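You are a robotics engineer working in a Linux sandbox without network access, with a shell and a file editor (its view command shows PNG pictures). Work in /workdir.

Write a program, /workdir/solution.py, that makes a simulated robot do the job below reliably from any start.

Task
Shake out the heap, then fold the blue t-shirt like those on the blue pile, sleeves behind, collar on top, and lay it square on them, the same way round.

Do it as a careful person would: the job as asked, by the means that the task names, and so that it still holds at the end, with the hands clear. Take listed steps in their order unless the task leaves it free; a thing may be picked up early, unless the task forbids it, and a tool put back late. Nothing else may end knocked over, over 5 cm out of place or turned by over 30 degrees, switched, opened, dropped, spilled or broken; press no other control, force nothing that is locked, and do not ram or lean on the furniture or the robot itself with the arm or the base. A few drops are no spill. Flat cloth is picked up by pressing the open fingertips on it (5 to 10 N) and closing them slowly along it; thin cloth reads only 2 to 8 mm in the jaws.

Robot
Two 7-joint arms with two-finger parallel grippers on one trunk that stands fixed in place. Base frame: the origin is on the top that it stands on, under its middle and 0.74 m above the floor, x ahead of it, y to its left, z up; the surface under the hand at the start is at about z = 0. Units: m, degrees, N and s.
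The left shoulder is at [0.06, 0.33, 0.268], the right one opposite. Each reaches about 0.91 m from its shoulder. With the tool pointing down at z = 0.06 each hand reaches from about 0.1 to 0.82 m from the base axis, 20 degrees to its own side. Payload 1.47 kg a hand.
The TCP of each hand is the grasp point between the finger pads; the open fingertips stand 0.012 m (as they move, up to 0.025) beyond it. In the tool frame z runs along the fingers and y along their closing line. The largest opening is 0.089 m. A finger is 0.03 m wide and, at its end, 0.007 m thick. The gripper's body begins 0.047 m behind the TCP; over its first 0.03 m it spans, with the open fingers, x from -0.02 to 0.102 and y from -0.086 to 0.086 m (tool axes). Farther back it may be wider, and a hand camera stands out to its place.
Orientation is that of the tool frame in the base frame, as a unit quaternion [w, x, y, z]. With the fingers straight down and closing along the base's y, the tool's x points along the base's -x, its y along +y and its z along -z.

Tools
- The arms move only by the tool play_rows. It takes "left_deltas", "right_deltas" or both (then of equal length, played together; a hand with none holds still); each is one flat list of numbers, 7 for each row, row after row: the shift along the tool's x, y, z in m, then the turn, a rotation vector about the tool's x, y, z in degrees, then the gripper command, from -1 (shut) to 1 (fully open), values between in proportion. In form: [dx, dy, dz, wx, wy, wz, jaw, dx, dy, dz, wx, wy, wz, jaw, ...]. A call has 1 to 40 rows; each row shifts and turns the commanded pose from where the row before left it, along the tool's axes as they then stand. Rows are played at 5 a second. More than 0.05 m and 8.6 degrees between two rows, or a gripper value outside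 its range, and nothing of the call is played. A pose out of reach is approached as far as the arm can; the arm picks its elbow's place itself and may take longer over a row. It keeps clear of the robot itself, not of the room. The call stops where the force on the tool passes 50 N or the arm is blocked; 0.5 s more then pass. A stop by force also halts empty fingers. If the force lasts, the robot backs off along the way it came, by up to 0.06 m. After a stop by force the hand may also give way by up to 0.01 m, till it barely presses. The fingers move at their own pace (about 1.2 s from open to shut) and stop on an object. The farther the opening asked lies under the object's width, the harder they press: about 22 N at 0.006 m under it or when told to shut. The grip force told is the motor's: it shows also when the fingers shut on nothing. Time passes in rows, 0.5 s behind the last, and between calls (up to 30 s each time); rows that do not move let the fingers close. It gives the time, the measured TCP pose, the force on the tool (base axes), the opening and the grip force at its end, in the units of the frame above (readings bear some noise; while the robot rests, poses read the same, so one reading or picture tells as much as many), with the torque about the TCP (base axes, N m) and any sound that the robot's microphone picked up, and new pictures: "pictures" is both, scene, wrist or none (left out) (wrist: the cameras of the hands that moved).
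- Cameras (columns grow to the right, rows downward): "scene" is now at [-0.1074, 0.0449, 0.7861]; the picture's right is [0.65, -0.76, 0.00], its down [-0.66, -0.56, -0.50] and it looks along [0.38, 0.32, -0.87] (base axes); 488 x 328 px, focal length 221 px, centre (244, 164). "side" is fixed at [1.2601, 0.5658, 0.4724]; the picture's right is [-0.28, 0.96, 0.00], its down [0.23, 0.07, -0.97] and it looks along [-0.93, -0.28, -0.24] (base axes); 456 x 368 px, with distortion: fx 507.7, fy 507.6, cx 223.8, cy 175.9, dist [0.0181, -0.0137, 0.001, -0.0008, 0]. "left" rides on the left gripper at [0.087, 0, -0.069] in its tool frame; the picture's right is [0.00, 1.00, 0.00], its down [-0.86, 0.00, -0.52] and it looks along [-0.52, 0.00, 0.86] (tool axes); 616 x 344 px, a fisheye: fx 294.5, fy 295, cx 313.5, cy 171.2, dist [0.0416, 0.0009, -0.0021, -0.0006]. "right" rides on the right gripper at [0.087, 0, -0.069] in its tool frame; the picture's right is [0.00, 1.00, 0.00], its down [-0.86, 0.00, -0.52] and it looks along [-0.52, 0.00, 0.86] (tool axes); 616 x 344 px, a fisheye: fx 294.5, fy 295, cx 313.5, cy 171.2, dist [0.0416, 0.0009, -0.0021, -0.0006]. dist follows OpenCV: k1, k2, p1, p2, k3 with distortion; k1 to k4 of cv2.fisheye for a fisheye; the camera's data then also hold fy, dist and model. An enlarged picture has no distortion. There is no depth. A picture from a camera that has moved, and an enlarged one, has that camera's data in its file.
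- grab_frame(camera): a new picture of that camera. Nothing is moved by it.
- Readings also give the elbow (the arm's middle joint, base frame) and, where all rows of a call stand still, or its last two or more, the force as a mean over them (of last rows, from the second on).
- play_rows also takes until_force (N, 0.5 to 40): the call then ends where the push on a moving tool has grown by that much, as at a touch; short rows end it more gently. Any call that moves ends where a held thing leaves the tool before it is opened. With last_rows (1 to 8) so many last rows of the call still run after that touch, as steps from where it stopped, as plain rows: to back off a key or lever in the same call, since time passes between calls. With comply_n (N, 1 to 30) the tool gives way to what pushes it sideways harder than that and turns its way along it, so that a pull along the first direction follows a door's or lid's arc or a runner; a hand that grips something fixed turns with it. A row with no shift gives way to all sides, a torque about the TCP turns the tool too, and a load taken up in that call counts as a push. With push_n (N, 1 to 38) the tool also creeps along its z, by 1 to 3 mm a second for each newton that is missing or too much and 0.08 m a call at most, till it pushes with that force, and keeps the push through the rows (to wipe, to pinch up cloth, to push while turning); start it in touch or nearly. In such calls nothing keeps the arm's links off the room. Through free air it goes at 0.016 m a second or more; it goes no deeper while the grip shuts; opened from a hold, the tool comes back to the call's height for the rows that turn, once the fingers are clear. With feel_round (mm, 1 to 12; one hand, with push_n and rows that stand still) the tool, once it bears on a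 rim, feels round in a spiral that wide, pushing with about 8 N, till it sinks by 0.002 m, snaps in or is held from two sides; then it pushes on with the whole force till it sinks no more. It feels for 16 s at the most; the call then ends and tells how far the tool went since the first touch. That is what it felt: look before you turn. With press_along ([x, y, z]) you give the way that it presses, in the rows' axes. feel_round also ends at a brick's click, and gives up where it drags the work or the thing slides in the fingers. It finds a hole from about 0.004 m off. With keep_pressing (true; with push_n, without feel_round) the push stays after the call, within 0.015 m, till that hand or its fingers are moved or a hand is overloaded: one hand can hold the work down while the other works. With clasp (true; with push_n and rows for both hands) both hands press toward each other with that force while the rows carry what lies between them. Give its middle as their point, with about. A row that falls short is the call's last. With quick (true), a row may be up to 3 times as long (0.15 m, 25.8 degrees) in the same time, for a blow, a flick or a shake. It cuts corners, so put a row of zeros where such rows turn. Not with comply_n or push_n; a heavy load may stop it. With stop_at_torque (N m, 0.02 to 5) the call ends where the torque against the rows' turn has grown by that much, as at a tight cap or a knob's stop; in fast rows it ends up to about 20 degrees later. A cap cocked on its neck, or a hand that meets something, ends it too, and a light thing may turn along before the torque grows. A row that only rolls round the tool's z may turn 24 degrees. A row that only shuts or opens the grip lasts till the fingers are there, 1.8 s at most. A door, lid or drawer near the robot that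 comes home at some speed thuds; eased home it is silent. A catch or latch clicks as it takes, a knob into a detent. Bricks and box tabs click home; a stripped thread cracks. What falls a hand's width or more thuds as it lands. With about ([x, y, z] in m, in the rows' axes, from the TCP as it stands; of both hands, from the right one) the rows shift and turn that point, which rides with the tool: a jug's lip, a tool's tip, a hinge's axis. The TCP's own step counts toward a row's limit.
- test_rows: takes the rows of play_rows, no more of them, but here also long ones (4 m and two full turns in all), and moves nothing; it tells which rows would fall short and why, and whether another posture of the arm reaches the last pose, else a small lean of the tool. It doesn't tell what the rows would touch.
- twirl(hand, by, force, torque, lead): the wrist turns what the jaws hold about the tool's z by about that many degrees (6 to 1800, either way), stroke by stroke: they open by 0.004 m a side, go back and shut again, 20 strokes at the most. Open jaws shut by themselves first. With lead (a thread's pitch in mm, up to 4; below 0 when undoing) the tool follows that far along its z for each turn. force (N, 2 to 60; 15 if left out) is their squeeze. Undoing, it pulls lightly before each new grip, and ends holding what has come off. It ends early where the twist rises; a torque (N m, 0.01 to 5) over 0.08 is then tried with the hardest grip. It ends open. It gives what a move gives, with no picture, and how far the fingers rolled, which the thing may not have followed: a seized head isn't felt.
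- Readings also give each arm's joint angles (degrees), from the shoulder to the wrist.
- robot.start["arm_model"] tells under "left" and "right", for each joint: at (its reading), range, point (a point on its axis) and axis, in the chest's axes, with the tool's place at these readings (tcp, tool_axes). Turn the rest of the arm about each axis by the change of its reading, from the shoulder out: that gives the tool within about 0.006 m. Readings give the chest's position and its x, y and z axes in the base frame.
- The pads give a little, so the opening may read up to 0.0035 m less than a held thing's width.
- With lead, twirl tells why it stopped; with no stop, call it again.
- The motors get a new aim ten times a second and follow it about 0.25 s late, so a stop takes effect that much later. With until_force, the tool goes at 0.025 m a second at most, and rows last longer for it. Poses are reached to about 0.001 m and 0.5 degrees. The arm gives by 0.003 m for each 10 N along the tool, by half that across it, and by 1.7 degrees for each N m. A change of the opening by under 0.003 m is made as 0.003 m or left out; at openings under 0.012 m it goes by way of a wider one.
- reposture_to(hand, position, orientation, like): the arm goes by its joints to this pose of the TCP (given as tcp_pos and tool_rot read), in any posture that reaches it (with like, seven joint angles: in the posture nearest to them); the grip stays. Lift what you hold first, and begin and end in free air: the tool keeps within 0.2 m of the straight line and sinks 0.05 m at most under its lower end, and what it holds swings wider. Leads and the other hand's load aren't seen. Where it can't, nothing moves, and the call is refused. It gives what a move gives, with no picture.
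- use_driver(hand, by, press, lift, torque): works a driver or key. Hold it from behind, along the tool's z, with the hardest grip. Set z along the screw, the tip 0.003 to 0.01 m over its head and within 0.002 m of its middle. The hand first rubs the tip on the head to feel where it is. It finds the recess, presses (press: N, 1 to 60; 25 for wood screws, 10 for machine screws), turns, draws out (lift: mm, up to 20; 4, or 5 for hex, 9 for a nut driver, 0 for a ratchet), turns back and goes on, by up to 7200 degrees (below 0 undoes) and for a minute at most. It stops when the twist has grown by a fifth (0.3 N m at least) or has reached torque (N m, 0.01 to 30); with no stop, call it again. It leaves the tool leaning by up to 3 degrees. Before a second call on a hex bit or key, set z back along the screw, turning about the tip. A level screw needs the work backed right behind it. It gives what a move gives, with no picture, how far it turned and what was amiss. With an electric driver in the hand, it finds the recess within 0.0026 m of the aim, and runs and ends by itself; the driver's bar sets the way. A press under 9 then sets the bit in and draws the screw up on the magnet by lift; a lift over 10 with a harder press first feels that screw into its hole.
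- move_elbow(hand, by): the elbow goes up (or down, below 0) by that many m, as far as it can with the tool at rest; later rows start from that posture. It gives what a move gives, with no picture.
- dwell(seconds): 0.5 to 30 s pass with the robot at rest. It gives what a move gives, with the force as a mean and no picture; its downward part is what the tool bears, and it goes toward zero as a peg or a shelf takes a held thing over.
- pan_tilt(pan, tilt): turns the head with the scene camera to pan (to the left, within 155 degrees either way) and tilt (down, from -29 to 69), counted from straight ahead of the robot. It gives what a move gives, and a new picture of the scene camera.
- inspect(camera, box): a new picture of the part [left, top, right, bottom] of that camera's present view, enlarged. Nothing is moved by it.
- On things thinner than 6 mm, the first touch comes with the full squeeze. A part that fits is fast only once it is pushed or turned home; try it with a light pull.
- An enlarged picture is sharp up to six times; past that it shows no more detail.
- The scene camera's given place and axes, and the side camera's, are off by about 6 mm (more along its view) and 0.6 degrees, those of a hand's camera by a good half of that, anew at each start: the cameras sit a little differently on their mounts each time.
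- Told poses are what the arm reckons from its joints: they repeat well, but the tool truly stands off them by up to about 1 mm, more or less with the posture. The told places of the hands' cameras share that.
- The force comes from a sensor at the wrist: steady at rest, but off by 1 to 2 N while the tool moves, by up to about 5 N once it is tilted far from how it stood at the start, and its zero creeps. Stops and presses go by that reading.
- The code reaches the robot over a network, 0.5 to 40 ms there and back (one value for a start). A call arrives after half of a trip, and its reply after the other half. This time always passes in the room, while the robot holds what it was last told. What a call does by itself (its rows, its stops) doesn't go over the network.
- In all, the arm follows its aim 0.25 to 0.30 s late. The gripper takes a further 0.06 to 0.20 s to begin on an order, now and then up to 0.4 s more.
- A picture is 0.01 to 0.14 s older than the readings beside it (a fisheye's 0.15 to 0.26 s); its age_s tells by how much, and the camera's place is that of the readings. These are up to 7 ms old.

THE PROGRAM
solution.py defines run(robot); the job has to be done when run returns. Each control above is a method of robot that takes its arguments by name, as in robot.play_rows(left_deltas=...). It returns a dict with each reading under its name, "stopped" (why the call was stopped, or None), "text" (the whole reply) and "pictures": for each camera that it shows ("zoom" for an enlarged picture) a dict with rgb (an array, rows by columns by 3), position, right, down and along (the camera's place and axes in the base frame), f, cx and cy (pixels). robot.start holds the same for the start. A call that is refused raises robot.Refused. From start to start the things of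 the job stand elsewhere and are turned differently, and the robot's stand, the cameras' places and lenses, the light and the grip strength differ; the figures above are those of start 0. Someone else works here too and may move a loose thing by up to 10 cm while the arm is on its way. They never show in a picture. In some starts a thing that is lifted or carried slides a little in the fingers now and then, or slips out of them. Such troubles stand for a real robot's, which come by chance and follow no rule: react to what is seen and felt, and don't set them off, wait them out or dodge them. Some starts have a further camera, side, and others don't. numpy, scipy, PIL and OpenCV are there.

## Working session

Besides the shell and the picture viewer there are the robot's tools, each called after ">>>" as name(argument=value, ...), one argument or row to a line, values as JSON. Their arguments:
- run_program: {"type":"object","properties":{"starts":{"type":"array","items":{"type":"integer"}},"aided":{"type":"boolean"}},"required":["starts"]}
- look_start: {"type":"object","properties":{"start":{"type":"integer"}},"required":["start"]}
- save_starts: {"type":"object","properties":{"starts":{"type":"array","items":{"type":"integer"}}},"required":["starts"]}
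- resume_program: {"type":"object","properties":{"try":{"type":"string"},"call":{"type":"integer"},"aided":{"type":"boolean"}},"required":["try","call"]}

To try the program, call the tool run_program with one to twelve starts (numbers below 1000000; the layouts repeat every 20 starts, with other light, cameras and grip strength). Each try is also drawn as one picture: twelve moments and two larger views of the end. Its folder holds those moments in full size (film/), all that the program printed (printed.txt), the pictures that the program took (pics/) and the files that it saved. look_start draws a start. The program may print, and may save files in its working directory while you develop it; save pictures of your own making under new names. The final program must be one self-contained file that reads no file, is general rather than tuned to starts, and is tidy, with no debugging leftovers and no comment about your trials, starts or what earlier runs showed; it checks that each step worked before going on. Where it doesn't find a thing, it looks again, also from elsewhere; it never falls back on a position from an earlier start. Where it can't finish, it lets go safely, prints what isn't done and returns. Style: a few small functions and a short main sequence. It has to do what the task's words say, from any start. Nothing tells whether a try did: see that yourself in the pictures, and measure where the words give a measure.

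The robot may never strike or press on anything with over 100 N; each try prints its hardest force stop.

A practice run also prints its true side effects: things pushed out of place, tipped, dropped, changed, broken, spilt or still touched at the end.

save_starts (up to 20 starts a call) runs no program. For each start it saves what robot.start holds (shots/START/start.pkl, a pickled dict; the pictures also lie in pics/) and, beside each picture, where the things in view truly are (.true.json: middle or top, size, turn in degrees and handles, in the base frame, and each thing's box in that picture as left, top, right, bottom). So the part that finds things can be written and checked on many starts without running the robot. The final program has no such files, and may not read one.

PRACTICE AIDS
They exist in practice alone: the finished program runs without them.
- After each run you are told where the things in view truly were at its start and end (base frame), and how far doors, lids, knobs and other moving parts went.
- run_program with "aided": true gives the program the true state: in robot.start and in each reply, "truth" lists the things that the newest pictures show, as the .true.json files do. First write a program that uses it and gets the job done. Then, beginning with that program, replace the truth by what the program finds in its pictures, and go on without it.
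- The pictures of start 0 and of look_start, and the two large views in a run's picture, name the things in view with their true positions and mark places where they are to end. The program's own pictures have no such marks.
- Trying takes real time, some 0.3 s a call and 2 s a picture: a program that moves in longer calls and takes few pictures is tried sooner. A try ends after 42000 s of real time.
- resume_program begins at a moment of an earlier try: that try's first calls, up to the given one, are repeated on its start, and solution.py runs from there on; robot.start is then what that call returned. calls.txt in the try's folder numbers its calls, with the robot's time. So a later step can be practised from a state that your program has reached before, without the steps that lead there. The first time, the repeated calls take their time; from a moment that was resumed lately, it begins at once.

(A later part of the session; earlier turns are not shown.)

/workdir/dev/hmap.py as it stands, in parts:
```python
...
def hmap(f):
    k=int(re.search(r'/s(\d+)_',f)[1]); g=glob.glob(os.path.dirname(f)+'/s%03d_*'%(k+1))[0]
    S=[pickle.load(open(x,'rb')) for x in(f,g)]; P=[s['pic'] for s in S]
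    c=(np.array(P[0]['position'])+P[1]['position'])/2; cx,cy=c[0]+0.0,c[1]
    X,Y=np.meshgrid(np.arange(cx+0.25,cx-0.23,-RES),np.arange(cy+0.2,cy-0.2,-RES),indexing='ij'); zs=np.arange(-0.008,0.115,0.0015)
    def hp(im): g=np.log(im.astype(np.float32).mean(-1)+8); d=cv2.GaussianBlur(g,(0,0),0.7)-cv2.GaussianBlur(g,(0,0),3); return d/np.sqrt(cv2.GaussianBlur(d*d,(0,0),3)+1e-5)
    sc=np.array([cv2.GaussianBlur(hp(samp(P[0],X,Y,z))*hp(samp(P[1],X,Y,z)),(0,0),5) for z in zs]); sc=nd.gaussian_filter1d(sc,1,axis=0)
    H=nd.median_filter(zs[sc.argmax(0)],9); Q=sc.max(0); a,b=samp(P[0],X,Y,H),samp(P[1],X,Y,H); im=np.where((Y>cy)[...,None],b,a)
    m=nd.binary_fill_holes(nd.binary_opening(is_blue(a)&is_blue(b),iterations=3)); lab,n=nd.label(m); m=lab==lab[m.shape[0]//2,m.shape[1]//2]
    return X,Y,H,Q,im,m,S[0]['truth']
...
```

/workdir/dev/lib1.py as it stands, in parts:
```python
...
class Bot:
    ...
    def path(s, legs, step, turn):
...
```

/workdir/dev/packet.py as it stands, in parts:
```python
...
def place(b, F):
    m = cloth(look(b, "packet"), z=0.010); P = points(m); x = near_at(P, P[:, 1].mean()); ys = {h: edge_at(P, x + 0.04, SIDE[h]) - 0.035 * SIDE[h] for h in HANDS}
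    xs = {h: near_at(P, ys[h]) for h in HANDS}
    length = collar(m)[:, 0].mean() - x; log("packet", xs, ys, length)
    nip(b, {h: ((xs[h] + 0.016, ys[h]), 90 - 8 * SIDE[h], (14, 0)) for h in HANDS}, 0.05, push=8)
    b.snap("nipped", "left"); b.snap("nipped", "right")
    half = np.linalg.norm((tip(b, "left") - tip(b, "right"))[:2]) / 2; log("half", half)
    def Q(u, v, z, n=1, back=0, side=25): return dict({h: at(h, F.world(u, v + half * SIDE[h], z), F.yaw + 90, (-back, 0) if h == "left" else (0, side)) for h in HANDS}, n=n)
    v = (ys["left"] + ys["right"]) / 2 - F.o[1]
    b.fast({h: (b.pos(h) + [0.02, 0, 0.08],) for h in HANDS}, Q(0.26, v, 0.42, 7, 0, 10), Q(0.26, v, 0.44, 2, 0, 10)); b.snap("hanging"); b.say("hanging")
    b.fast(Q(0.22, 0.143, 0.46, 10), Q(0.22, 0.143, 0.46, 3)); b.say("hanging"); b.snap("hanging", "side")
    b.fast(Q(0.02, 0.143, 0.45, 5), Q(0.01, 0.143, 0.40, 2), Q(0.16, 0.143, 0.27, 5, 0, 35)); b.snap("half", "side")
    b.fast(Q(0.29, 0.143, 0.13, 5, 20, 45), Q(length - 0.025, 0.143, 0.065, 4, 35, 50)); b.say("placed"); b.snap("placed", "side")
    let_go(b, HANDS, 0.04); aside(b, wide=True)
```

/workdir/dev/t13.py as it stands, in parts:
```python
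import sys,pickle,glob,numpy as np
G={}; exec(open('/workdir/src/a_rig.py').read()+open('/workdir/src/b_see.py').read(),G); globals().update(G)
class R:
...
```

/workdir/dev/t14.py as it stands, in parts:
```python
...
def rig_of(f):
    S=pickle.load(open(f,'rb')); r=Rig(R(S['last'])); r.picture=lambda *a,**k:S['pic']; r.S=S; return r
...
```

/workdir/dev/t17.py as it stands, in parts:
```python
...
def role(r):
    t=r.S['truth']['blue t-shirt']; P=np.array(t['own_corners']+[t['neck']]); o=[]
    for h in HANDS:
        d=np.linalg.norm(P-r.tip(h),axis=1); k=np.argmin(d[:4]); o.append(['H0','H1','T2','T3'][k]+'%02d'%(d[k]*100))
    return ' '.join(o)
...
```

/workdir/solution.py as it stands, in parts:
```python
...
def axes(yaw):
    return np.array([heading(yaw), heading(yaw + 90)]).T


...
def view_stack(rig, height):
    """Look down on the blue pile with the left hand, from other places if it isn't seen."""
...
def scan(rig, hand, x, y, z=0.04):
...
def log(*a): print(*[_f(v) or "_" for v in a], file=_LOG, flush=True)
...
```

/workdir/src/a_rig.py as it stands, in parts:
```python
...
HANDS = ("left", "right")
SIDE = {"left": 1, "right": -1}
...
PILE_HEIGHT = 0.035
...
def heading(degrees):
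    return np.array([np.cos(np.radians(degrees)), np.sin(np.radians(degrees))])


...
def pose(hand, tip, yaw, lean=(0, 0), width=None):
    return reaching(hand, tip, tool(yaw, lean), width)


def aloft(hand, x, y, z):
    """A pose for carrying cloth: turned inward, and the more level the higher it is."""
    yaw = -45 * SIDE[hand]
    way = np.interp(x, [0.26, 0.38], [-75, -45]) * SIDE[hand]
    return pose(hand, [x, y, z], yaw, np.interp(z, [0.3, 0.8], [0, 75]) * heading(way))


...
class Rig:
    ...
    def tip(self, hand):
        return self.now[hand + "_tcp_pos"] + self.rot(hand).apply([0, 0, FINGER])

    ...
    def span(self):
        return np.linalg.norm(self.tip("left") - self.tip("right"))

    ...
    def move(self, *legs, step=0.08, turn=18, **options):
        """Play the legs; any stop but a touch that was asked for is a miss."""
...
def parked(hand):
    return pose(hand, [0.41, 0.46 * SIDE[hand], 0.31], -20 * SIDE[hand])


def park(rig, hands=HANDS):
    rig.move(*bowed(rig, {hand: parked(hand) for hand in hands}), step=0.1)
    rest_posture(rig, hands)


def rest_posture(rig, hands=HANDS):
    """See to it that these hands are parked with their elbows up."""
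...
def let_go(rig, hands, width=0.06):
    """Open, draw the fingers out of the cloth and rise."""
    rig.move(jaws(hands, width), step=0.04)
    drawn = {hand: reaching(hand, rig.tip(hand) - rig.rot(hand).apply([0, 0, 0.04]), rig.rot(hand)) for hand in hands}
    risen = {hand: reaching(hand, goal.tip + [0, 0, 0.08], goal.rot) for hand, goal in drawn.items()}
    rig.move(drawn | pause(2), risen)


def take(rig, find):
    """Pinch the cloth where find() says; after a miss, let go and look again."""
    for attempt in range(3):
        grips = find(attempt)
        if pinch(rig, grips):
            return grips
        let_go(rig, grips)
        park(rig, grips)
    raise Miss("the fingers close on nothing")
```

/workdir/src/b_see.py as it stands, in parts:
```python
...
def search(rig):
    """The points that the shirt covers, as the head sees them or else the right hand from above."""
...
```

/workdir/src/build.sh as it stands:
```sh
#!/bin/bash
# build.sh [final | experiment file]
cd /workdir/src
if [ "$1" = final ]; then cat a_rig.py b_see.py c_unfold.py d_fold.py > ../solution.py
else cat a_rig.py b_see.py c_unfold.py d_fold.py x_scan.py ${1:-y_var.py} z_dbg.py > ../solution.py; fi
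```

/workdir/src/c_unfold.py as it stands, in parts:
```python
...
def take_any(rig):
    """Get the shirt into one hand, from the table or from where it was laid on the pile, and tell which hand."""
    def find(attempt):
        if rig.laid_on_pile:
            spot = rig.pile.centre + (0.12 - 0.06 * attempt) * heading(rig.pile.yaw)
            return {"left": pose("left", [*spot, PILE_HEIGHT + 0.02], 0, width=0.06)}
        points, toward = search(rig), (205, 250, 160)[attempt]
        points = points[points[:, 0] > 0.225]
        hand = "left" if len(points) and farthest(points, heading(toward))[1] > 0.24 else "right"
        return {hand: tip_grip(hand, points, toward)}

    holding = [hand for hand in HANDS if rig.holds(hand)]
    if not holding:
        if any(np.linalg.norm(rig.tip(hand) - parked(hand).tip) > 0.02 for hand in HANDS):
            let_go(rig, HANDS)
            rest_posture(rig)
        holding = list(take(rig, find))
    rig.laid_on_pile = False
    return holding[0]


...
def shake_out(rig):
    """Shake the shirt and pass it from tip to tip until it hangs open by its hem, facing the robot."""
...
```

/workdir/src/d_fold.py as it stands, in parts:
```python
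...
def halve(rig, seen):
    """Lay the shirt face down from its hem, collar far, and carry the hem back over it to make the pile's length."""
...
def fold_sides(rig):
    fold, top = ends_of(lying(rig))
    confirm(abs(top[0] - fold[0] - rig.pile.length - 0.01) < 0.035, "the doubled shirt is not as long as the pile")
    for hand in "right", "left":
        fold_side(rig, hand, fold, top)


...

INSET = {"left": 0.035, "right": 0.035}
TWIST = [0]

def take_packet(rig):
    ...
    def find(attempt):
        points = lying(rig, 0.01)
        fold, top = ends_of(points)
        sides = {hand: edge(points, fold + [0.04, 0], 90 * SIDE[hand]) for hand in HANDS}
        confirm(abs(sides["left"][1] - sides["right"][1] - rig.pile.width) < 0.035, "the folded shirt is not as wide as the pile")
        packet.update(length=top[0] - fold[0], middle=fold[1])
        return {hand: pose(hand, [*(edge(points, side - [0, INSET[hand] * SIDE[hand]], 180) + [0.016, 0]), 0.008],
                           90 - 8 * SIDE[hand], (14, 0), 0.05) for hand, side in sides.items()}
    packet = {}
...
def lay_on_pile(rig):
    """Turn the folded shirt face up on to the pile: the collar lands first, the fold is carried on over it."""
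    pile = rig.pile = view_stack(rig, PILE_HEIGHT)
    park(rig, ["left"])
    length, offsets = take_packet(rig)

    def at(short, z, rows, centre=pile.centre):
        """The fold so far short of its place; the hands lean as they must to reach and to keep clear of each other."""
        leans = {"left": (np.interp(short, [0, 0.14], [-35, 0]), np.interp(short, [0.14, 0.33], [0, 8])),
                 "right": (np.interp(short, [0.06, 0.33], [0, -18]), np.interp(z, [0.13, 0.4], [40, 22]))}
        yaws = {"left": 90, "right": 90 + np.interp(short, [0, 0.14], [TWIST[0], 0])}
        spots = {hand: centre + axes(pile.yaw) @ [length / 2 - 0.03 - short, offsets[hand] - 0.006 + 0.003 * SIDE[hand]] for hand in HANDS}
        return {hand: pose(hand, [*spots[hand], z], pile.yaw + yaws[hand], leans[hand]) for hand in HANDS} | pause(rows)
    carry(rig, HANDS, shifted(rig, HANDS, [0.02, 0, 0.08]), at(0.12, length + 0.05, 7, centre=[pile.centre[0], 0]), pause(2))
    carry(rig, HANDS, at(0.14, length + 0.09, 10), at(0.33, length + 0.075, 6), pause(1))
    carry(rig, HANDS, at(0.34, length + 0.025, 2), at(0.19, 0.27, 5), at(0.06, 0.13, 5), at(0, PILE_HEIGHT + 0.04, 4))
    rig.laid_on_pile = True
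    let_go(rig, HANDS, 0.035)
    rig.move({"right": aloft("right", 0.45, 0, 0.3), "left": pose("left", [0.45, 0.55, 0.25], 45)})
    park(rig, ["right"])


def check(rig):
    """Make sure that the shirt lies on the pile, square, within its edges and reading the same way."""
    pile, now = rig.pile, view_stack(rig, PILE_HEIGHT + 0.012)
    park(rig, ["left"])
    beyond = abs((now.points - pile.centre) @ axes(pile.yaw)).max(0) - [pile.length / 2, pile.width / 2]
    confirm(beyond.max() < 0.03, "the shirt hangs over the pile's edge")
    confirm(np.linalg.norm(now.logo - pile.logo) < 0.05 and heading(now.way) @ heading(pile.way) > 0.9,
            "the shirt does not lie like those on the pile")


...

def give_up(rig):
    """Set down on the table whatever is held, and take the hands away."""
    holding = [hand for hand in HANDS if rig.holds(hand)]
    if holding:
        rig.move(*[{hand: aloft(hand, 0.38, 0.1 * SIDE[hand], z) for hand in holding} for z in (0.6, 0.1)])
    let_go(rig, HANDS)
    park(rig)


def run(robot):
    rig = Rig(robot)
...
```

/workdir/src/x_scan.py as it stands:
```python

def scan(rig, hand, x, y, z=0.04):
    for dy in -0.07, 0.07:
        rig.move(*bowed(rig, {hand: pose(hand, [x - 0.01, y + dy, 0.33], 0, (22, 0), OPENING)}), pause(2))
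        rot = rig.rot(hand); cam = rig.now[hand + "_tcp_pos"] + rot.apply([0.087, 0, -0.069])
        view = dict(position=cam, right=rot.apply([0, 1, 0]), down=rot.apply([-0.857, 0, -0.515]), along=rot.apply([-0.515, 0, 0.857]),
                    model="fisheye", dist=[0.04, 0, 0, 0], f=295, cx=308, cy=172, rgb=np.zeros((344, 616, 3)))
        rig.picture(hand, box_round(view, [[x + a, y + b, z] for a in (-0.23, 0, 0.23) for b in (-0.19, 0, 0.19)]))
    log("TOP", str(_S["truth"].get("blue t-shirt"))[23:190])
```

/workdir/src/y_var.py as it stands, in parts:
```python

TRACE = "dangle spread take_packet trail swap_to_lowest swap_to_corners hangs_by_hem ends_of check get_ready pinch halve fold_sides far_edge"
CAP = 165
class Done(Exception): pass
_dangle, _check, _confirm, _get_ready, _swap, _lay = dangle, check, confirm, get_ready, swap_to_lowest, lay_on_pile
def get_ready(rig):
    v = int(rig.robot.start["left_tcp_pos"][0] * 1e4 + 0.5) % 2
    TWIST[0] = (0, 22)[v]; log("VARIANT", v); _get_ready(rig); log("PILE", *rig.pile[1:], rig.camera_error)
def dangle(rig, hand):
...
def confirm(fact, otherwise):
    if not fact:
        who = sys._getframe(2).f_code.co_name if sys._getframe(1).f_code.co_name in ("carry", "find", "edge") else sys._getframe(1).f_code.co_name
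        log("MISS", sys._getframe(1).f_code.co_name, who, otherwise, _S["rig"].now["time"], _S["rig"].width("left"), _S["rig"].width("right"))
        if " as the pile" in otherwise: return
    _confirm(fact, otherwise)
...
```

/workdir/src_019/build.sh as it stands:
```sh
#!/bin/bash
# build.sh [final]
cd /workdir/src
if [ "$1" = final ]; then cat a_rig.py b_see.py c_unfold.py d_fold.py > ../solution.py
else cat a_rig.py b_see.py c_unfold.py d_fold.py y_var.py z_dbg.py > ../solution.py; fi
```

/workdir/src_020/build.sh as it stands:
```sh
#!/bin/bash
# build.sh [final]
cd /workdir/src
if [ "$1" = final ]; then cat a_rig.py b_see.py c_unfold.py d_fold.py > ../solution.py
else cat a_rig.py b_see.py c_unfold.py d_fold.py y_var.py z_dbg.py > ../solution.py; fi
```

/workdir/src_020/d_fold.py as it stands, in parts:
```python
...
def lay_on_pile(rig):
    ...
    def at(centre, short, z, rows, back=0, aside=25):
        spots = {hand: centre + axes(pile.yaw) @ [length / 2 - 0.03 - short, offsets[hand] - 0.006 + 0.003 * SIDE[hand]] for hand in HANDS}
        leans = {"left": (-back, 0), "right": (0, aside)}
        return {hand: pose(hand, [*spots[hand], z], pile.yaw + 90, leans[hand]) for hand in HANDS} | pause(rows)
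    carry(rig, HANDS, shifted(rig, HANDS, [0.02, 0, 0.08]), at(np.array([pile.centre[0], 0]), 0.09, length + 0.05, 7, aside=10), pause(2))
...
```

```bash
cd /workdir; python - <<'E'
f='src/d_fold.py'; s=open(f).read()
s=s.replace('''        yaws = {"left": 90, "right": 90 + np.interp(short, [0, 0.14], [TWIST[0], 0])}\n''','').replace("pile.yaw + yaws[hand]","pile.yaw + 90")
s=s.replace('INSET = {"left": 0.035, "right": 0.035}\nTWIST = [0]','YAWS = {"left": 82, "right": 98}').replace("INSET[hand] * SIDE","0.035 * SIDE").replace("90 - 8 * SIDE[hand], (14","YAWS[hand], (14")
i=s.index('def check(rig)')
s=s[:i]+'''def lies_well(rig):
    """Whether the shirt lies on the pile, within its edges and reading the same way."""
    clear(rig)
    try:
        pile, now = rig.pile, view_stack(rig, PILE_HEIGHT + 0.022)
    except Miss:
        return False
    finally:
        park(rig, ["left"])
    beyond = abs((now.points - pile.centre) @ axes(pile.yaw)).max(0) - [pile.length / 2, pile.width / 2]
    return beyond.max() < 0.03 and np.linalg.norm(now.logo - pile.logo) < 0.05 and heading(now.way) @ heading(pile.way) > 0.9


def fold_and_stack(rig):
    if rig.pile is None:
        get_ready(rig)
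    if rig.laid_on_pile and lies_well(rig):
        return
    halve(rig, shake_out(rig))
    fold_sides(rig)
    lay_on_pile(rig)
    confirm(lies_well(rig), "the shirt does not lie like those on the pile")


'''+s[s.index('def give_up'):]
s=s.replace('''    rig.move({"right": aloft("right", 0.45, 0, 0.3), "left": pose("left", [0.45, 0.55, 0.25], 45)})
    park(rig, ["right"])
''','''    rig.move({"right": pose("right", [0.5, 0.05, 0.3], 60, (0, 20)), "left": pose("left", [0.45, 0.55, 0.25], 45)})
    park(rig)
''')
s=s.replace('''    let_go(rig, HANDS)
    park(rig)


def run''','''    clear(rig)


def run''')
open(f,'w').write(s)
f='src/c_unfold.py'; s=open(f).read()
s=s.replace('''        if any(np.linalg.norm(rig.tip(hand) - parked(hand).tip) > 0.02 for hand in HANDS):
            let_go(rig, HANDS)
            rest_posture(rig)
''','''        clear(rig)
''')
open(f,'w').write(s)
f='src/a_rig.py'; s=open(f).read()
s=s.replace('''def take(rig, find):''','''def clear(rig):
    """Open and park the hands, wherever they are."""
    astray = [hand for hand in HANDS if np.linalg.norm(rig.tip(hand) - parked(hand).tip) > 0.02]
    if astray:
        let_go(rig, astray)
        rest_posture(rig, astray)


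def take(rig, find):''')
open(f,'w').write(s)
f='src/y_var.py'; s=open(f).read()
s=s.replace("TWIST[0] = (0, 22)[v]",'YAWS["right"] = (98, 114)[v]').replace("dangle, check, confirm","dangle, lies_well, confirm").replace("ends_of check","ends_of lies_well")
s=s[:s.index("def check(rig)")]+'''def lies_well(rig):
    scan(rig, "left", *rig.pile.centre); park(rig, ["left"]); log("CHECK", bool(_check(rig))); raise Done
'''
open(f,'w').write(s)
E
bash src/build.sh; sed -i 's/(98, 114)\[v\]/114/' solution.py;  for p in "[0.385,0.543,7]" "[0.351,0.483,-3]"; do SP=0.68 TOP=42/s011 python dev/t16.py "$p" 2>&1 | cut -c1-200 | grep -E "lay_on|take_p|lies|short|STOP|MISS|CHECK|Error|FAILED"; done; bash src/build.sh
```

```text
take_packet t=149.7 w=0.005,0.005 ->(0.376,(0.108,-0.108)) packet=(0.376,-0.029)
lies_well t=170.5 w=0.089,0.0350000065 ->True beyond=[0.005,0.008]
CHECK True
lies_well t=170.5 w=0.089,0.0350000065 ->None
['lay_on_pile', 'lay_on_pile'] call 75 t=156.3 rows 17 {'gap': (0.034, 16)} {'left': [0.18, 0.59, 0.48], 'right': [0.18, 0.36, 0.47]}
['lay_on_pile', 'lay_on_pile'] call 76 t=160.0 rows 16 {'gap': (0.039, 0)} {'left': [0.53, 0.58, 0.1], 'right': [0.5, 0.34, 0.09]}
['scan', 'lies_well'] call 81 t=166.1 rows 4 {'left elbow x': (-0.137, 3)} {'left': [0.33, 0.41, 0.35]}
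take_packet t=149.7 w=0.005,0.005 ->(0.376,(0.108,-0.108)) packet=(0.376,-0.029)
lies_well t=170.3 w=0.089,0.0350000065 ->True beyond=[-0.006,-0.002]
CHECK True
lies_well t=170.3 w=0.089,0.0350000065 ->None
```

```bash
cd /workdir; sed -i 's/for dy in -0.07, 0.07:/for dy in (-0.02, 0.1) if hand == "left" else (-0.06, 0.06):/; s/\[x - 0.01, y + dy, 0.33\]/[x + (0.01 if hand == "left" else -0.03), y + dy, 0.33]/' src/x_scan.py; sed -i "s/cx,cy=c\[0\]+0.0,c\[1\]/cx,cy=(c[0]-0.02,c[1]-0.04) if c[1]>0.3 else (c[0]+0.02,c[1])/" dev/hmap.py; bash src/build.sh; SP=0.68 TOP=42/s011 python dev/t16.py "[0.351,0.483,-3]" 2>&1 | cut -c1-200 | grep -E "call|CHECK|Error"
```

```text
['pinch', 'take'] call 55 t=121.3 rows 15 {'gap': (0.02, 9)} {'left': [0.44, -0.29, 0.03], 'right': [0.26, -0.25, 0.03]}
['pinch', 'take'] call 56 t=122.0 rows 1 {'gap': (0.02, 0)} {'left': [0.44, -0.29, 0.03], 'right': [0.26, -0.25, 0.03]}
['fold_side', 'fold_sides'] call 57 t=124.3 rows 9 {'gap': (0.026, 0)} {'left': [0.46, -0.07, 0.05], 'right': [0.27, -0.08, 0.05]}
['lay_on_pile', 'lay_on_pile'] call 75 t=156.3 rows 17 {'gap': (0.034, 16)} {'left': [0.18, 0.59, 0.48], 'right': [0.18, 0.36, 0.47]}
['lay_on_pile', 'lay_on_pile'] call 76 t=160.0 rows 16 {'gap': (0.039, 0)} {'left': [0.53, 0.58, 0.1], 'right': [0.5, 0.34, 0.09]}
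CHECK True
```

>>> run_program(
  starts=[80,81,82,83,84,86,87,88,91,94,95,97],
  aided=true,
)

```text
start 80: the program ran to its end; ended at 169 s after 80 calls; force stops 0; side effects: staff tee is still touched; picture: runs/022_start80/film.png
truly, at the start (base frame, m): blue t-shirt middle [0.341, 0.198, 0.044], its own corners (two of the hem, then the upper outer ends) [[0.248, 0.19, 0.004], [0.352, 0.216, 0.002], [0.261, 0.073, 0.012], [0.273, 0.257, 0.001]], the middle of its top edge [0.451, 0.166, 0.005], 12% lying open; folded blue t-shirt middle [0.369, 0.521, 0.029], turned 89.0 degrees; folded blue t-shirt middle [0.364, 0.53, 0.009], turned 87.0 degrees
truly, at the end (base frame, m): blue t-shirt middle [0.447, -0.008, 0.553], its own corners (two of the hem, then the upper outer ends) [[0.383, 0.186, 0.256], [0.5, -0.138, 0.173], [0.461, -0.014, 0.573], [0.416, 0.178, 0.773]], the middle of its top edge [0.426, -0.134, 0.743], 8% lying open
Not done yet: an arm falls short of its way.

start 81: the program ran to its end; ended at 284 s after 142 calls; force stops 0; side effects: none; picture: runs/022_start81/film.png
truly, at the start (base frame, m): blue t-shirt middle [0.342, 0.198, 0.044], its own corners (two of the hem, then the upper outer ends) [[0.248, 0.19, 0.004], [0.352, 0.216, 0.002], [0.261, 0.073, 0.012], [0.273, 0.257, 0.001]], the middle of its top edge [0.451, 0.166, 0.005], 12% lying open; folded blue t-shirt middle [0.371, 0.526, 0.029], turned 97.0 degrees; folded blue t-shirt middle [0.366, 0.526, 0.009], turned 95.0 degrees
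truly, at the end (base frame, m): blue t-shirt middle [0.406, 0.537, 0.054], its own corners (two of the hem, then the upper outer ends) [[0.28, 0.497, 0.041], [0.296, 0.554, 0.041], [0.384, 0.656, 0.04], [0.346, 0.496, 0.05]], the middle of its top edge [0.231, 0.512, 0.041], 28% lying open; green shorts middle [0.395, -0.564, 0.04], its own corners (two of the hem, then the upper outer ends) [[0.338, -0.381, 0.031], [0.323, -0.399, 0.042], [0.242, -0.512, 0.033], [0.243, -0.501, 0.043]], the middle of its top edge [0.234, -0.692, 0.049], 33% lying open; folded blue t-shirt middle [0.371, 0.526, 0.029], turned 97.0 degrees; folded green shorts middle [0.373, -0.549, 0.024], turned 91.0 degrees; folded blue t-shirt middle [0.366, 0.526, 0.009], turned 95.0 degrees; folded green shorts middle [0.391, -0.535, 0.008], turned 89.0 degrees
Not done yet: stopped in row 18 (left hand): the held thing left the tool; the commanded pose is now the measured one.

start 82: the program ran to its end; ended at 151 s after 74 calls; force stops 0; side effects: staff tee is still touched; picture: runs/022_start82/film.png
truly, at the start (base frame, m): blue t-shirt middle [0.358, 0.177, 0.054], its own corners (two of the hem, then the upper outer ends) [[0.44, 0.138, 0.002], [0.415, 0.156, 0.002], [0.446, 0.225, 0.026], [0.435, 0.218, 0.001]], the middle of its top edge [0.328, 0.187, 0.087], 10% lying open; folded blue t-shirt middle [0.353, 0.535, 0.029], turned 89.0 degrees; folded blue t-shirt middle [0.348, 0.545, 0.009], turned 86.0 degrees
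truly, at the end (base frame, m): blue t-shirt middle [0.424, -0.008, 0.402], its own corners (two of the hem, then the upper outer ends) [[0.417, -0.207, 0.785], [0.417, 0.209, 0.772], [0.48, 0.21, 0.192], [0.48, -0.205, 0.218]], the middle of its top edge [0.423, -0.018, 0.089], 10% lying open

start 83: the program ran to its end; ended at 251 s after 123 calls; force stops 0; side effects: none; picture: runs/022_start83/film.png
truly, at the start (base frame, m): blue t-shirt middle [0.358, 0.152, 0.044], its own corners (two of the hem, then the upper outer ends) [[0.452, 0.16, 0.003], [0.348, 0.134, 0.002], [0.439, 0.278, 0.012], [0.427, 0.093, 0.001]], the middle of its top edge [0.249, 0.184, 0.005], 12% lying open; folded blue t-shirt middle [0.351, 0.543, 0.029], turned 92.0 degrees; folded blue t-shirt middle [0.345, 0.549, 0.009], turned 90.0 degrees
truly, at the end (base frame, m): blue t-shirt middle [0.394, 0.545, 0.054], its own corners (two of the hem, then the upper outer ends) [[0.259, 0.433, 0.054], [0.267, 0.625, 0.049], [0.345, 0.66, 0.04], [0.382, 0.477, 0.04]], the middle of its top edge [0.202, 0.514, 0.041], 29% lying open; green shorts middle [0.395, -0.564, 0.04], its own corners (two of the hem, then the upper outer ends) [[0.338, -0.381, 0.031], [0.323, -0.398, 0.042], [0.242, -0.512, 0.033], [0.243, -0.501, 0.043]], the middle of its top edge [0.234, -0.692, 0.049], 33% lying open; folded blue t-shirt middle [0.351, 0.543, 0.029], turned 92.0 degrees; folded green shorts middle [0.373, -0.549, 0.024], turned 91.0 degrees; folded blue t-shirt middle [0.345, 0.549, 0.009], turned 90.0 degrees; folded green shorts middle [0.391, -0.535, 0.008], turned 89.0 degrees

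start 84: the program ran to its end; ended at 212 s after 108 calls; force stops 0; side effects: none; picture: runs/022_start84/film.png
truly, at the start (base frame, m): blue t-shirt middle [0.358, 0.177, 0.054], its own corners (two of the hem, then the upper outer ends) [[0.44, 0.138, 0.002], [0.415, 0.155, 0.002], [0.446, 0.225, 0.026], [0.435, 0.218, 0.001]], the middle of its top edge [0.328, 0.186, 0.087], 10% lying open; folded blue t-shirt middle [0.36, 0.517, 0.029], turned 92.0 degrees; folded blue t-shirt middle [0.354, 0.523, 0.009], turned 90.0 degrees
truly, at the end (base frame, m): blue t-shirt middle [0.384, 0.516, 0.055], its own corners (two of the hem, then the upper outer ends) [[0.261, 0.453, 0.042], [0.262, 0.556, 0.045], [0.387, 0.534, 0.045], [0.372, 0.413, 0.04]], the middle of its top edge [0.199, 0.507, 0.041], 28% lying open; green shorts middle [0.395, -0.564, 0.04], its own corners (two of the hem, then the upper outer ends) [[0.338, -0.381, 0.031], [0.323, -0.398, 0.042], [0.242, -0.512, 0.033], [0.243, -0.501, 0.043]], the middle of its top edge [0.234, -0.692, 0.049], 33% lying open; folded blue t-shirt middle [0.36, 0.517, 0.029], turned 92.0 degrees; folded green shorts middle [0.373, -0.549, 0.024], turned 91.0 degrees; folded blue t-shirt middle [0.354, 0.523, 0.009], turned 90.0 degrees; folded green shorts middle [0.391, -0.535, 0.008], turned 89.0 degrees

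start 86: the program ran to its end; ended at 153 s after 69 calls; force stops 0; side effects: staff tee is still touched; picture: runs/022_start86/film.png
truly, at the start (base frame, m): blue t-shirt middle [0.358, 0.177, 0.054], its own corners (two of the hem, then the upper outer ends) [[0.44, 0.138, 0.002], [0.415, 0.156, 0.002], [0.446, 0.225, 0.026], [0.435, 0.218, 0.001]], the middle of its top edge [0.328, 0.187, 0.087], 10% lying open; folded blue t-shirt middle [0.354, 0.493, 0.029], turned 91.0 degrees; folded blue t-shirt middle [0.348, 0.5, 0.009], turned 89.0 degrees
truly, at the end (base frame, m): blue t-shirt middle [0.411, 0.029, 0.491], its own corners (two of the hem, then the upper outer ends) [[0.494, -0.191, 0.216], [0.402, 0.169, 0.083], [0.37, 0.104, 0.499], [0.422, -0.192, 0.767]], the middle of its top edge [0.437, 0.151, 0.742], 9% lying open

start 87: the program ran to its end; ended at 172 s after 81 calls; force stops 0; side effects: staff tee is still touched; picture: runs/022_start87/film.png
truly, at the start (base frame, m): blue t-shirt middle [0.342, 0.174, 0.054], its own corners (two of the hem, then the upper outer ends) [[0.26, 0.212, 0.002], [0.285, 0.195, 0.002], [0.254, 0.125, 0.026], [0.265, 0.132, 0.001]], the middle of its top edge [0.372, 0.164, 0.087], 10% lying open; folded blue t-shirt middle [0.36, 0.526, 0.029], turned 92.0 degrees; folded blue t-shirt middle [0.354, 0.533, 0.009], turned 89.0 degrees
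truly, at the end (base frame, m): blue t-shirt middle [0.439, 0.079, 0.58], its own corners (two of the hem, then the upper outer ends) [[0.449, -0.203, 0.325], [0.424, -0.326, 0.769], [0.423, 0.179, 0.537], [0.475, 0.323, 0.349]], the middle of its top edge [0.42, 0.33, 0.732], 13% lying open

start 88: the program ran to its end; ended at 149 s after 70 calls; force stops 0; side effects: staff tee is still touched; picture: runs/022_start88/film.png
truly, at the start (base frame, m): blue t-shirt middle [0.358, 0.177, 0.054], its own corners (two of the hem, then the upper outer ends) [[0.44, 0.138, 0.002], [0.415, 0.155, 0.002], [0.446, 0.225, 0.026], [0.435, 0.218, 0.001]], the middle of its top edge [0.328, 0.186, 0.087], 10% lying open; folded blue t-shirt middle [0.383, 0.527, 0.029], turned 91.0 degrees; folded blue t-shirt middle [0.376, 0.535, 0.009], turned 88.0 degrees
truly, at the end (base frame, m): blue t-shirt middle [0.43, -0.023, 0.549], its own corners (two of the hem, then the upper outer ends) [[0.383, 0.189, 0.221], [0.491, -0.215, 0.19], [0.474, -0.05, 0.669], [0.422, 0.196, 0.759]], the middle of its top edge [0.398, -0.091, 0.706], 10% lying open

start 91: the program ran to its end; ended at 159 s after 70 calls; force stops 0; side effects: staff tee is still touched; picture: runs/022_start91/film.png
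truly, at the start (base frame, m): blue t-shirt middle [0.358, 0.152, 0.044], its own corners (two of the hem, then the upper outer ends) [[0.452, 0.16, 0.003], [0.348, 0.134, 0.002], [0.439, 0.278, 0.012], [0.427, 0.093, 0.001]], the middle of its top edge [0.249, 0.184, 0.005], 12% lying open; folded blue t-shirt middle [0.367, 0.502, 0.029], turned 94.0 degrees; folded blue t-shirt middle [0.362, 0.507, 0.009], turned 91.0 degrees
truly, at the end (base frame, m): blue t-shirt middle [0.439, 0.02, 0.598], its own corners (two of the hem, then the upper outer ends) [[0.518, 0.131, 0.278], [0.431, -0.224, 0.27], [0.415, -0.256, 0.749], [0.436, 0.24, 0.773]], the middle of its top edge [0.417, 0.078, 0.658], 11% lying open
Not done yet: the hands would come too near each other.

start 94: the program ran to its end; ended at 213 s after 103 calls; force stops 0; side effects: staff tee is still touched; picture: runs/022_start94/film.png
truly, at the start (base frame, m): blue t-shirt middle [0.358, 0.177, 0.054], its own corners (two of the hem, then the upper outer ends) [[0.44, 0.138, 0.002], [0.415, 0.155, 0.002], [0.446, 0.225, 0.026], [0.435, 0.218, 0.001]], the middle of its top edge [0.328, 0.186, 0.087], 10% lying open; folded blue t-shirt middle [0.378, 0.507, 0.029], turned 94.0 degrees; folded blue t-shirt middle [0.373, 0.511, 0.009], turned 91.0 degrees
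truly, at the end (base frame, m): blue t-shirt middle [0.389, 0.031, 0.011], its own corners (two of the hem, then the upper outer ends) [[0.517, -0.128, 0.008], [0.532, 0.211, 0.022], [0.501, 0.221, 0.003], [0.466, 0.0, 0.013]], the middle of its top edge [0.569, -0.031, 0.002], 38% lying open; folded blue t-shirt middle [0.378, 0.507, 0.029], turned 94.0 degrees; folded blue t-shirt middle [0.373, 0.511, 0.009], turned 91.0 degrees
Not done yet: the fingers close on nothing.

start 95: the program ran to its end; ended at 164 s after 74 calls; force stops 0; side effects: staff tee is still touched; picture: runs/022_start95/film.png
truly, at the start (base frame, m): blue t-shirt middle [0.358, 0.177, 0.054], its own corners (two of the hem, then the upper outer ends) [[0.44, 0.138, 0.002], [0.415, 0.156, 0.002], [0.446, 0.225, 0.026], [0.435, 0.218, 0.001]], the middle of its top edge [0.328, 0.187, 0.087], 10% lying open; folded blue t-shirt middle [0.385, 0.504, 0.029], turned 91.0 degrees; folded blue t-shirt middle [0.379, 0.512, 0.009], turned 88.0 degrees
truly, at the end (base frame, m): blue t-shirt middle [0.438, -0.017, 0.479], its own corners (two of the hem, then the upper outer ends) [[0.402, -0.199, 0.747], [0.403, 0.205, 0.748], [0.429, 0.17, 0.28], [0.438, -0.242, 0.278]], the middle of its top edge [0.457, -0.032, 0.175], 10% lying open
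Not done yet: the hands would come too near each other.

start 97: the program ran to its end; ended at 158 s after 72 calls; force stops 0; side effects: staff tee is still touched; picture: runs/022_start97/film.png
truly, at the start (base frame, m): blue t-shirt middle [0.358, 0.177, 0.054], its own corners (two of the hem, then the upper outer ends) [[0.44, 0.138, 0.002], [0.415, 0.156, 0.002], [0.446, 0.225, 0.026], [0.435, 0.218, 0.001]], the middle of its top edge [0.328, 0.187, 0.087], 10% lying open; folded blue t-shirt middle [0.365, 0.498, 0.029], turned 91.0 degrees; folded blue t-shirt middle [0.358, 0.505, 0.009], turned 89.0 degrees
truly, at the end (base frame, m): blue t-shirt middle [0.432, 0.039, 0.51], its own corners (two of the hem, then the upper outer ends) [[0.419, -0.248, 0.789], [0.423, -0.175, 0.434], [0.45, 0.111, 0.112], [0.42, 0.247, 0.756]], the middle of its top edge [0.422, 0.303, 0.436], 10% lying open
Not done yet: stopped in row 19 (left hand): the held thing left the tool; the commanded pose is now the measured one.
```

```bash
cd /workdir; cat > dev/story.py <<'E'
import sys,re,glob
sys.path.insert(0,'/workdir/dev'); from t17 import role,rig_of
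for d in sys.argv[1:]:
    out=[]
    for l in open(d+'/log.txt'):
        w=l.split(); t=re.search(r't=(\d+)',l); wd=re.search(r'w=([\d.]+),([\d.]+)',l); g=lambda k:(re.search(' '+k+r'=(\S+)',l) or [0,'?'])[1]
        ws=wd and '%d/%d'%(float(wd[1])*1000+.5,float(wd[2])*1000+.5)
        if w[0]=='dangle' and 'other=' in l: out.append(f"D{w[4][5].upper()}{w[3][3:6]}")
        elif w[0]=='snap' and w[2]=='spread':
            r=rig_of(glob.glob(d+'/s%03d_*'%int(w[1]))[0]); out.append(f"<{w[1]}:{role(r) if r.S['truth'] else ''} {r.span():.2f}>".replace(' 0.',' .'))
        elif w[0]=='pinch' and 'True' not in w[3]: out.append('X'+ws)
        elif w[0]=='trail': out.append(f"[d{g('depth')[1:4]} n{g('_')}]")
        elif w[0]=='swap_to_lowest' and 'hand=' in l: out.append(f"low{g('hand')[0].upper()}")
        elif w[0]=='swap_to_corners': out.append('corners')
        elif w[0]=='MISS': out.append(f'MISS({w[2]}:{" ".join(w[5:9])}@{w[-3][:3]})')
        elif w[0] in('STOP','flipped') or w[0]=='short' and float(w[3])>0.012: out.append(f'{w[0]}({" ".join(w[1:4])})')
        elif w[0]=='halve': out.append('HALVE@'+t[1]+' more'+g('more')+' yaw'+g('yaw')[:4])
        elif w[0] in('fold_sides','take_packet') or w[0]=='lies_well' and 'beyond' in l: out.append(w[0][:6].upper()+'@'+t[1]+(g('beyond') if w[0]=='lies_well' else ''))
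        elif w[0] in ('wall','ABORT','CHECK','VARIANT'): out.append(l.strip()[:11].replace('VARIANT ','V'))
    print(d.split('start')[-1],' '.join(out))
E
python dev/story.py runs/022_*; grep -h -A1 TEXT runs/022_*/log.txt | cut -c1-330
```

```text
80 V0 DR.81 <7:H003 T202 .67> lowR <9:H002 T300 .45> STOP(pinch an arm) X55/4 lowL DR.83 <13:H101 T300 .52> lowR <15:H101 T227 .35> lowL <17:T301 T224 .35> ABORT _ 169 wall 5695.5
81 V1 DR.77 <7:H002 T202 .66> lowR <9:H002 T300 .44> lowL <11:T329 T300 .30> STOP(carry stopped in) lowR DR.76 <14:H101 T300 .72> lowL <16:T201 T301 .66> [d.52 n0] corners <19:H101 H002 .41> [d.66 n0] HALVE@212 more0.064 yaw-2.2 flipped(carry left [-34,) flipped(let_go left [-34,) FOLD_S@241 TAKE_P@257 LIES_W@284[0.015,0.009] CHECK True ABORT _ 284 wall 6990.7
82 V0 short(pinch right 0.016) short(carry right 0.027) DR.51 DL.51 DR.67 <11:H102 T303 .63> lowL <13:T201 T303 .56> [d.44 n3] corners <19:H101 H002 .41> ABORT _ 151 wall 4943.1
83 V0 short(pinch right 0.013) short(carry right 0.019) DR.40 DL.65 <9:T300 H102 .67> lowL <11:T201 H101 .38> lowR <13:T201 T301 .64> [d.51 n0] corners <16:H102 H002 .43> [d.65 n0] HALVE@167 more0.059 yaw-4.5 flipped(carry right [-41,) flipped(let_go right [-40,) FOLD_S@197 TAKE_P@217 LIES_W@251[0.022,0.018] CHECK True ABORT _ 251 wall 6398.7
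84 V1 short(carry right 0.021) DR.30 DL.64 <9:H101 T322 .64> lowR <11:H101 H002 .41> [d.60 n4] HALVE@126 more-0.001 yaw4.57 flipped(carry right [-43,) flipped(let_go right [-43,) flipped(let_go right [-38,) flipped(park left [-116,) flipped(park right [-92,) FOLD_S@161 TAKE_P@182 LIES_W@211[0.007,0.015] CHECK True ABORT _ 211 wall 5810.7
86 V1 short(carry right 0.027) DR.29 DL.62 <9:H000 T326 .63> lowR <11:H000 T200 .48> lowR <13:H000 T300 .50> lowL <15:T228 T300 .39> ABORT _ 152 wall 5121.3
87 V1 DR.45 DL.66 <9:H011 T214 .57> lowL <11:T300 T214 .44> [d.51 n4] corners <18:H001 H100 .40> short(carry left 0.015) short(carry right 0.016) lowL <20:T227 H101 .66> ABORT _ 172 wall 5454.8
88 V1 short(carry right 0.023) DR.44 DL.74 <9:H101 T303 .65> lowR <11:H101 H002 .41> lowR <13:H101 T218 .52> lowL <15:T300 T218 .39> ABORT _ 149 wall 4685.3
91 V1 short(carry right 0.013) DR.45 MISS(take:would come too near@36.) DR.43 DL.57 DR.50 <13:T303 H116 .51> lowR <15:T302 H002 .47> lowR <17:T303 T201 .52> ABORT _ 158 wall 5448.3
94 V1 short(carry right 0.018) DR.31 DL.70 <9:T200 H002 .72> lowR <11:T200 T300 .66> [d.47 n3] corners <17:H100 H002 .41> [d.65 n0] HALVE@152 more0.076 yaw-3.0 X3/1 X3/0 X4/0 FOLD_S@206 ABORT _ 212 wall 6100.7
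95 V0 short(carry right 0.019) DR.32 DL.68 <9:H103 T310 .66> MISS(take:would come too near@78.) lowR DL.70 <13:H103 T313 .67> lowR <15:H103 T201 .49> lowR <17:H103 H002 .36> ABORT _ 163 wall 5382.1
97 V1 short(carry right 0.021) DR.30 DL.82 <9:H101 T316 .65> lowR <11:H101 H002 .37> STOP(carry stopped in) lowR DR.83 <14:T204 H002 .69> lowL <16:T300 H002 .49> ABORT _ 157 wall 5286.5
  TEXT time: 92.2 left_tcp_pos: [0.5198, -0.1471, 0.1392] left_tool_rot: [-0.001, 0.997, 0.076, 0.0] left_force: [-0.1, 0.2, -0.5] left_torque: [-0.03, -0.03, 0.0] left_grip_width: 0.0548 left_grasp_force: 0.1 left_joint angles: [38.2, 44.4, 12.6, 68.2, -9.5, 68.5, 59.5] left_elbow: [0.2431, 0.172, 0.4421]
  STOP pinch an arm falls short of its way left [0.52,-0.147,0.115] [38, 44, 13, 68, -10, 68, 60]
--
  TEXT time: 104.3 left_tcp_pos: [0.5632, 0.1581, 0.4911] left_tool_rot: [0.083, 0.901, -0.373, 0.203] left_force: [-0.6, 0.5, 1.1] left_torque: [-0.02, -0.03, 0.0] left_grip_width: 0.0 left_grasp_force: 21.5 left_joint angles: [18.5, -2.5, -5.0, 84.7, 13.0, 76.1, -32.2] left_elbow: [0.099, 0.3221, 0.5631]
  STOP carry stopped in row 18 (left hand): the held thing left the tool; the commanded pose is now the measured one left [0.571,0.151,0.469] [18, -2, -5, 85, 13, 76, -32] right [0.54,-0.229,0.184] [19, -1, -10, 124, 8, 49, -40]
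--
  TEXT time: 99.5 left_tcp_pos: [0.567, 0.1894, 0.3701] left_tool_rot: [0.021, 0.923, -0.38, 0.055] left_force: [-0.5, -0.2, -0.7] left_torque: [0.03, -0.08, 0.0] left_grip_width: 0.0 left_grasp_force: 17.8 left_joint angles: [19.6, 5.1, -5.9, 89.2, 3.9, 80.0, -31.5] left_elbow: [0.1348, 0.3091, 0.5549] ri
  STOP carry stopped in row 19 (left hand): the held thing left the tool; the commanded pose is now the measured one left [0.569,0.187,0.346] [20, 5, -6, 89, 4, 80, -32] right [0.529,-0.258,0.051] [-16, 16, 25, 127, -10, 39, -30]
```

```bash
cd /workdir; python dev/hmap.py 2 660 $(ls runs/022_start8[134]/*scan.pkl | awk 'NR%2')
```

```text
022_81/025 med28 p5 5 p95 40 p99 44 top84
022_81/029 med65 p5 47 p95 79 p99 82 top88
022_83/022 med13 p5 -8 p95 32 p99 67 top49
022_83/026 med73 p5 55 p95 89 p99 92 top90
022_84/021 med32 p5 10 p95 44 p99 50 top60
022_84/025 med70 p5 50 p95 88 p99 92 top93
```

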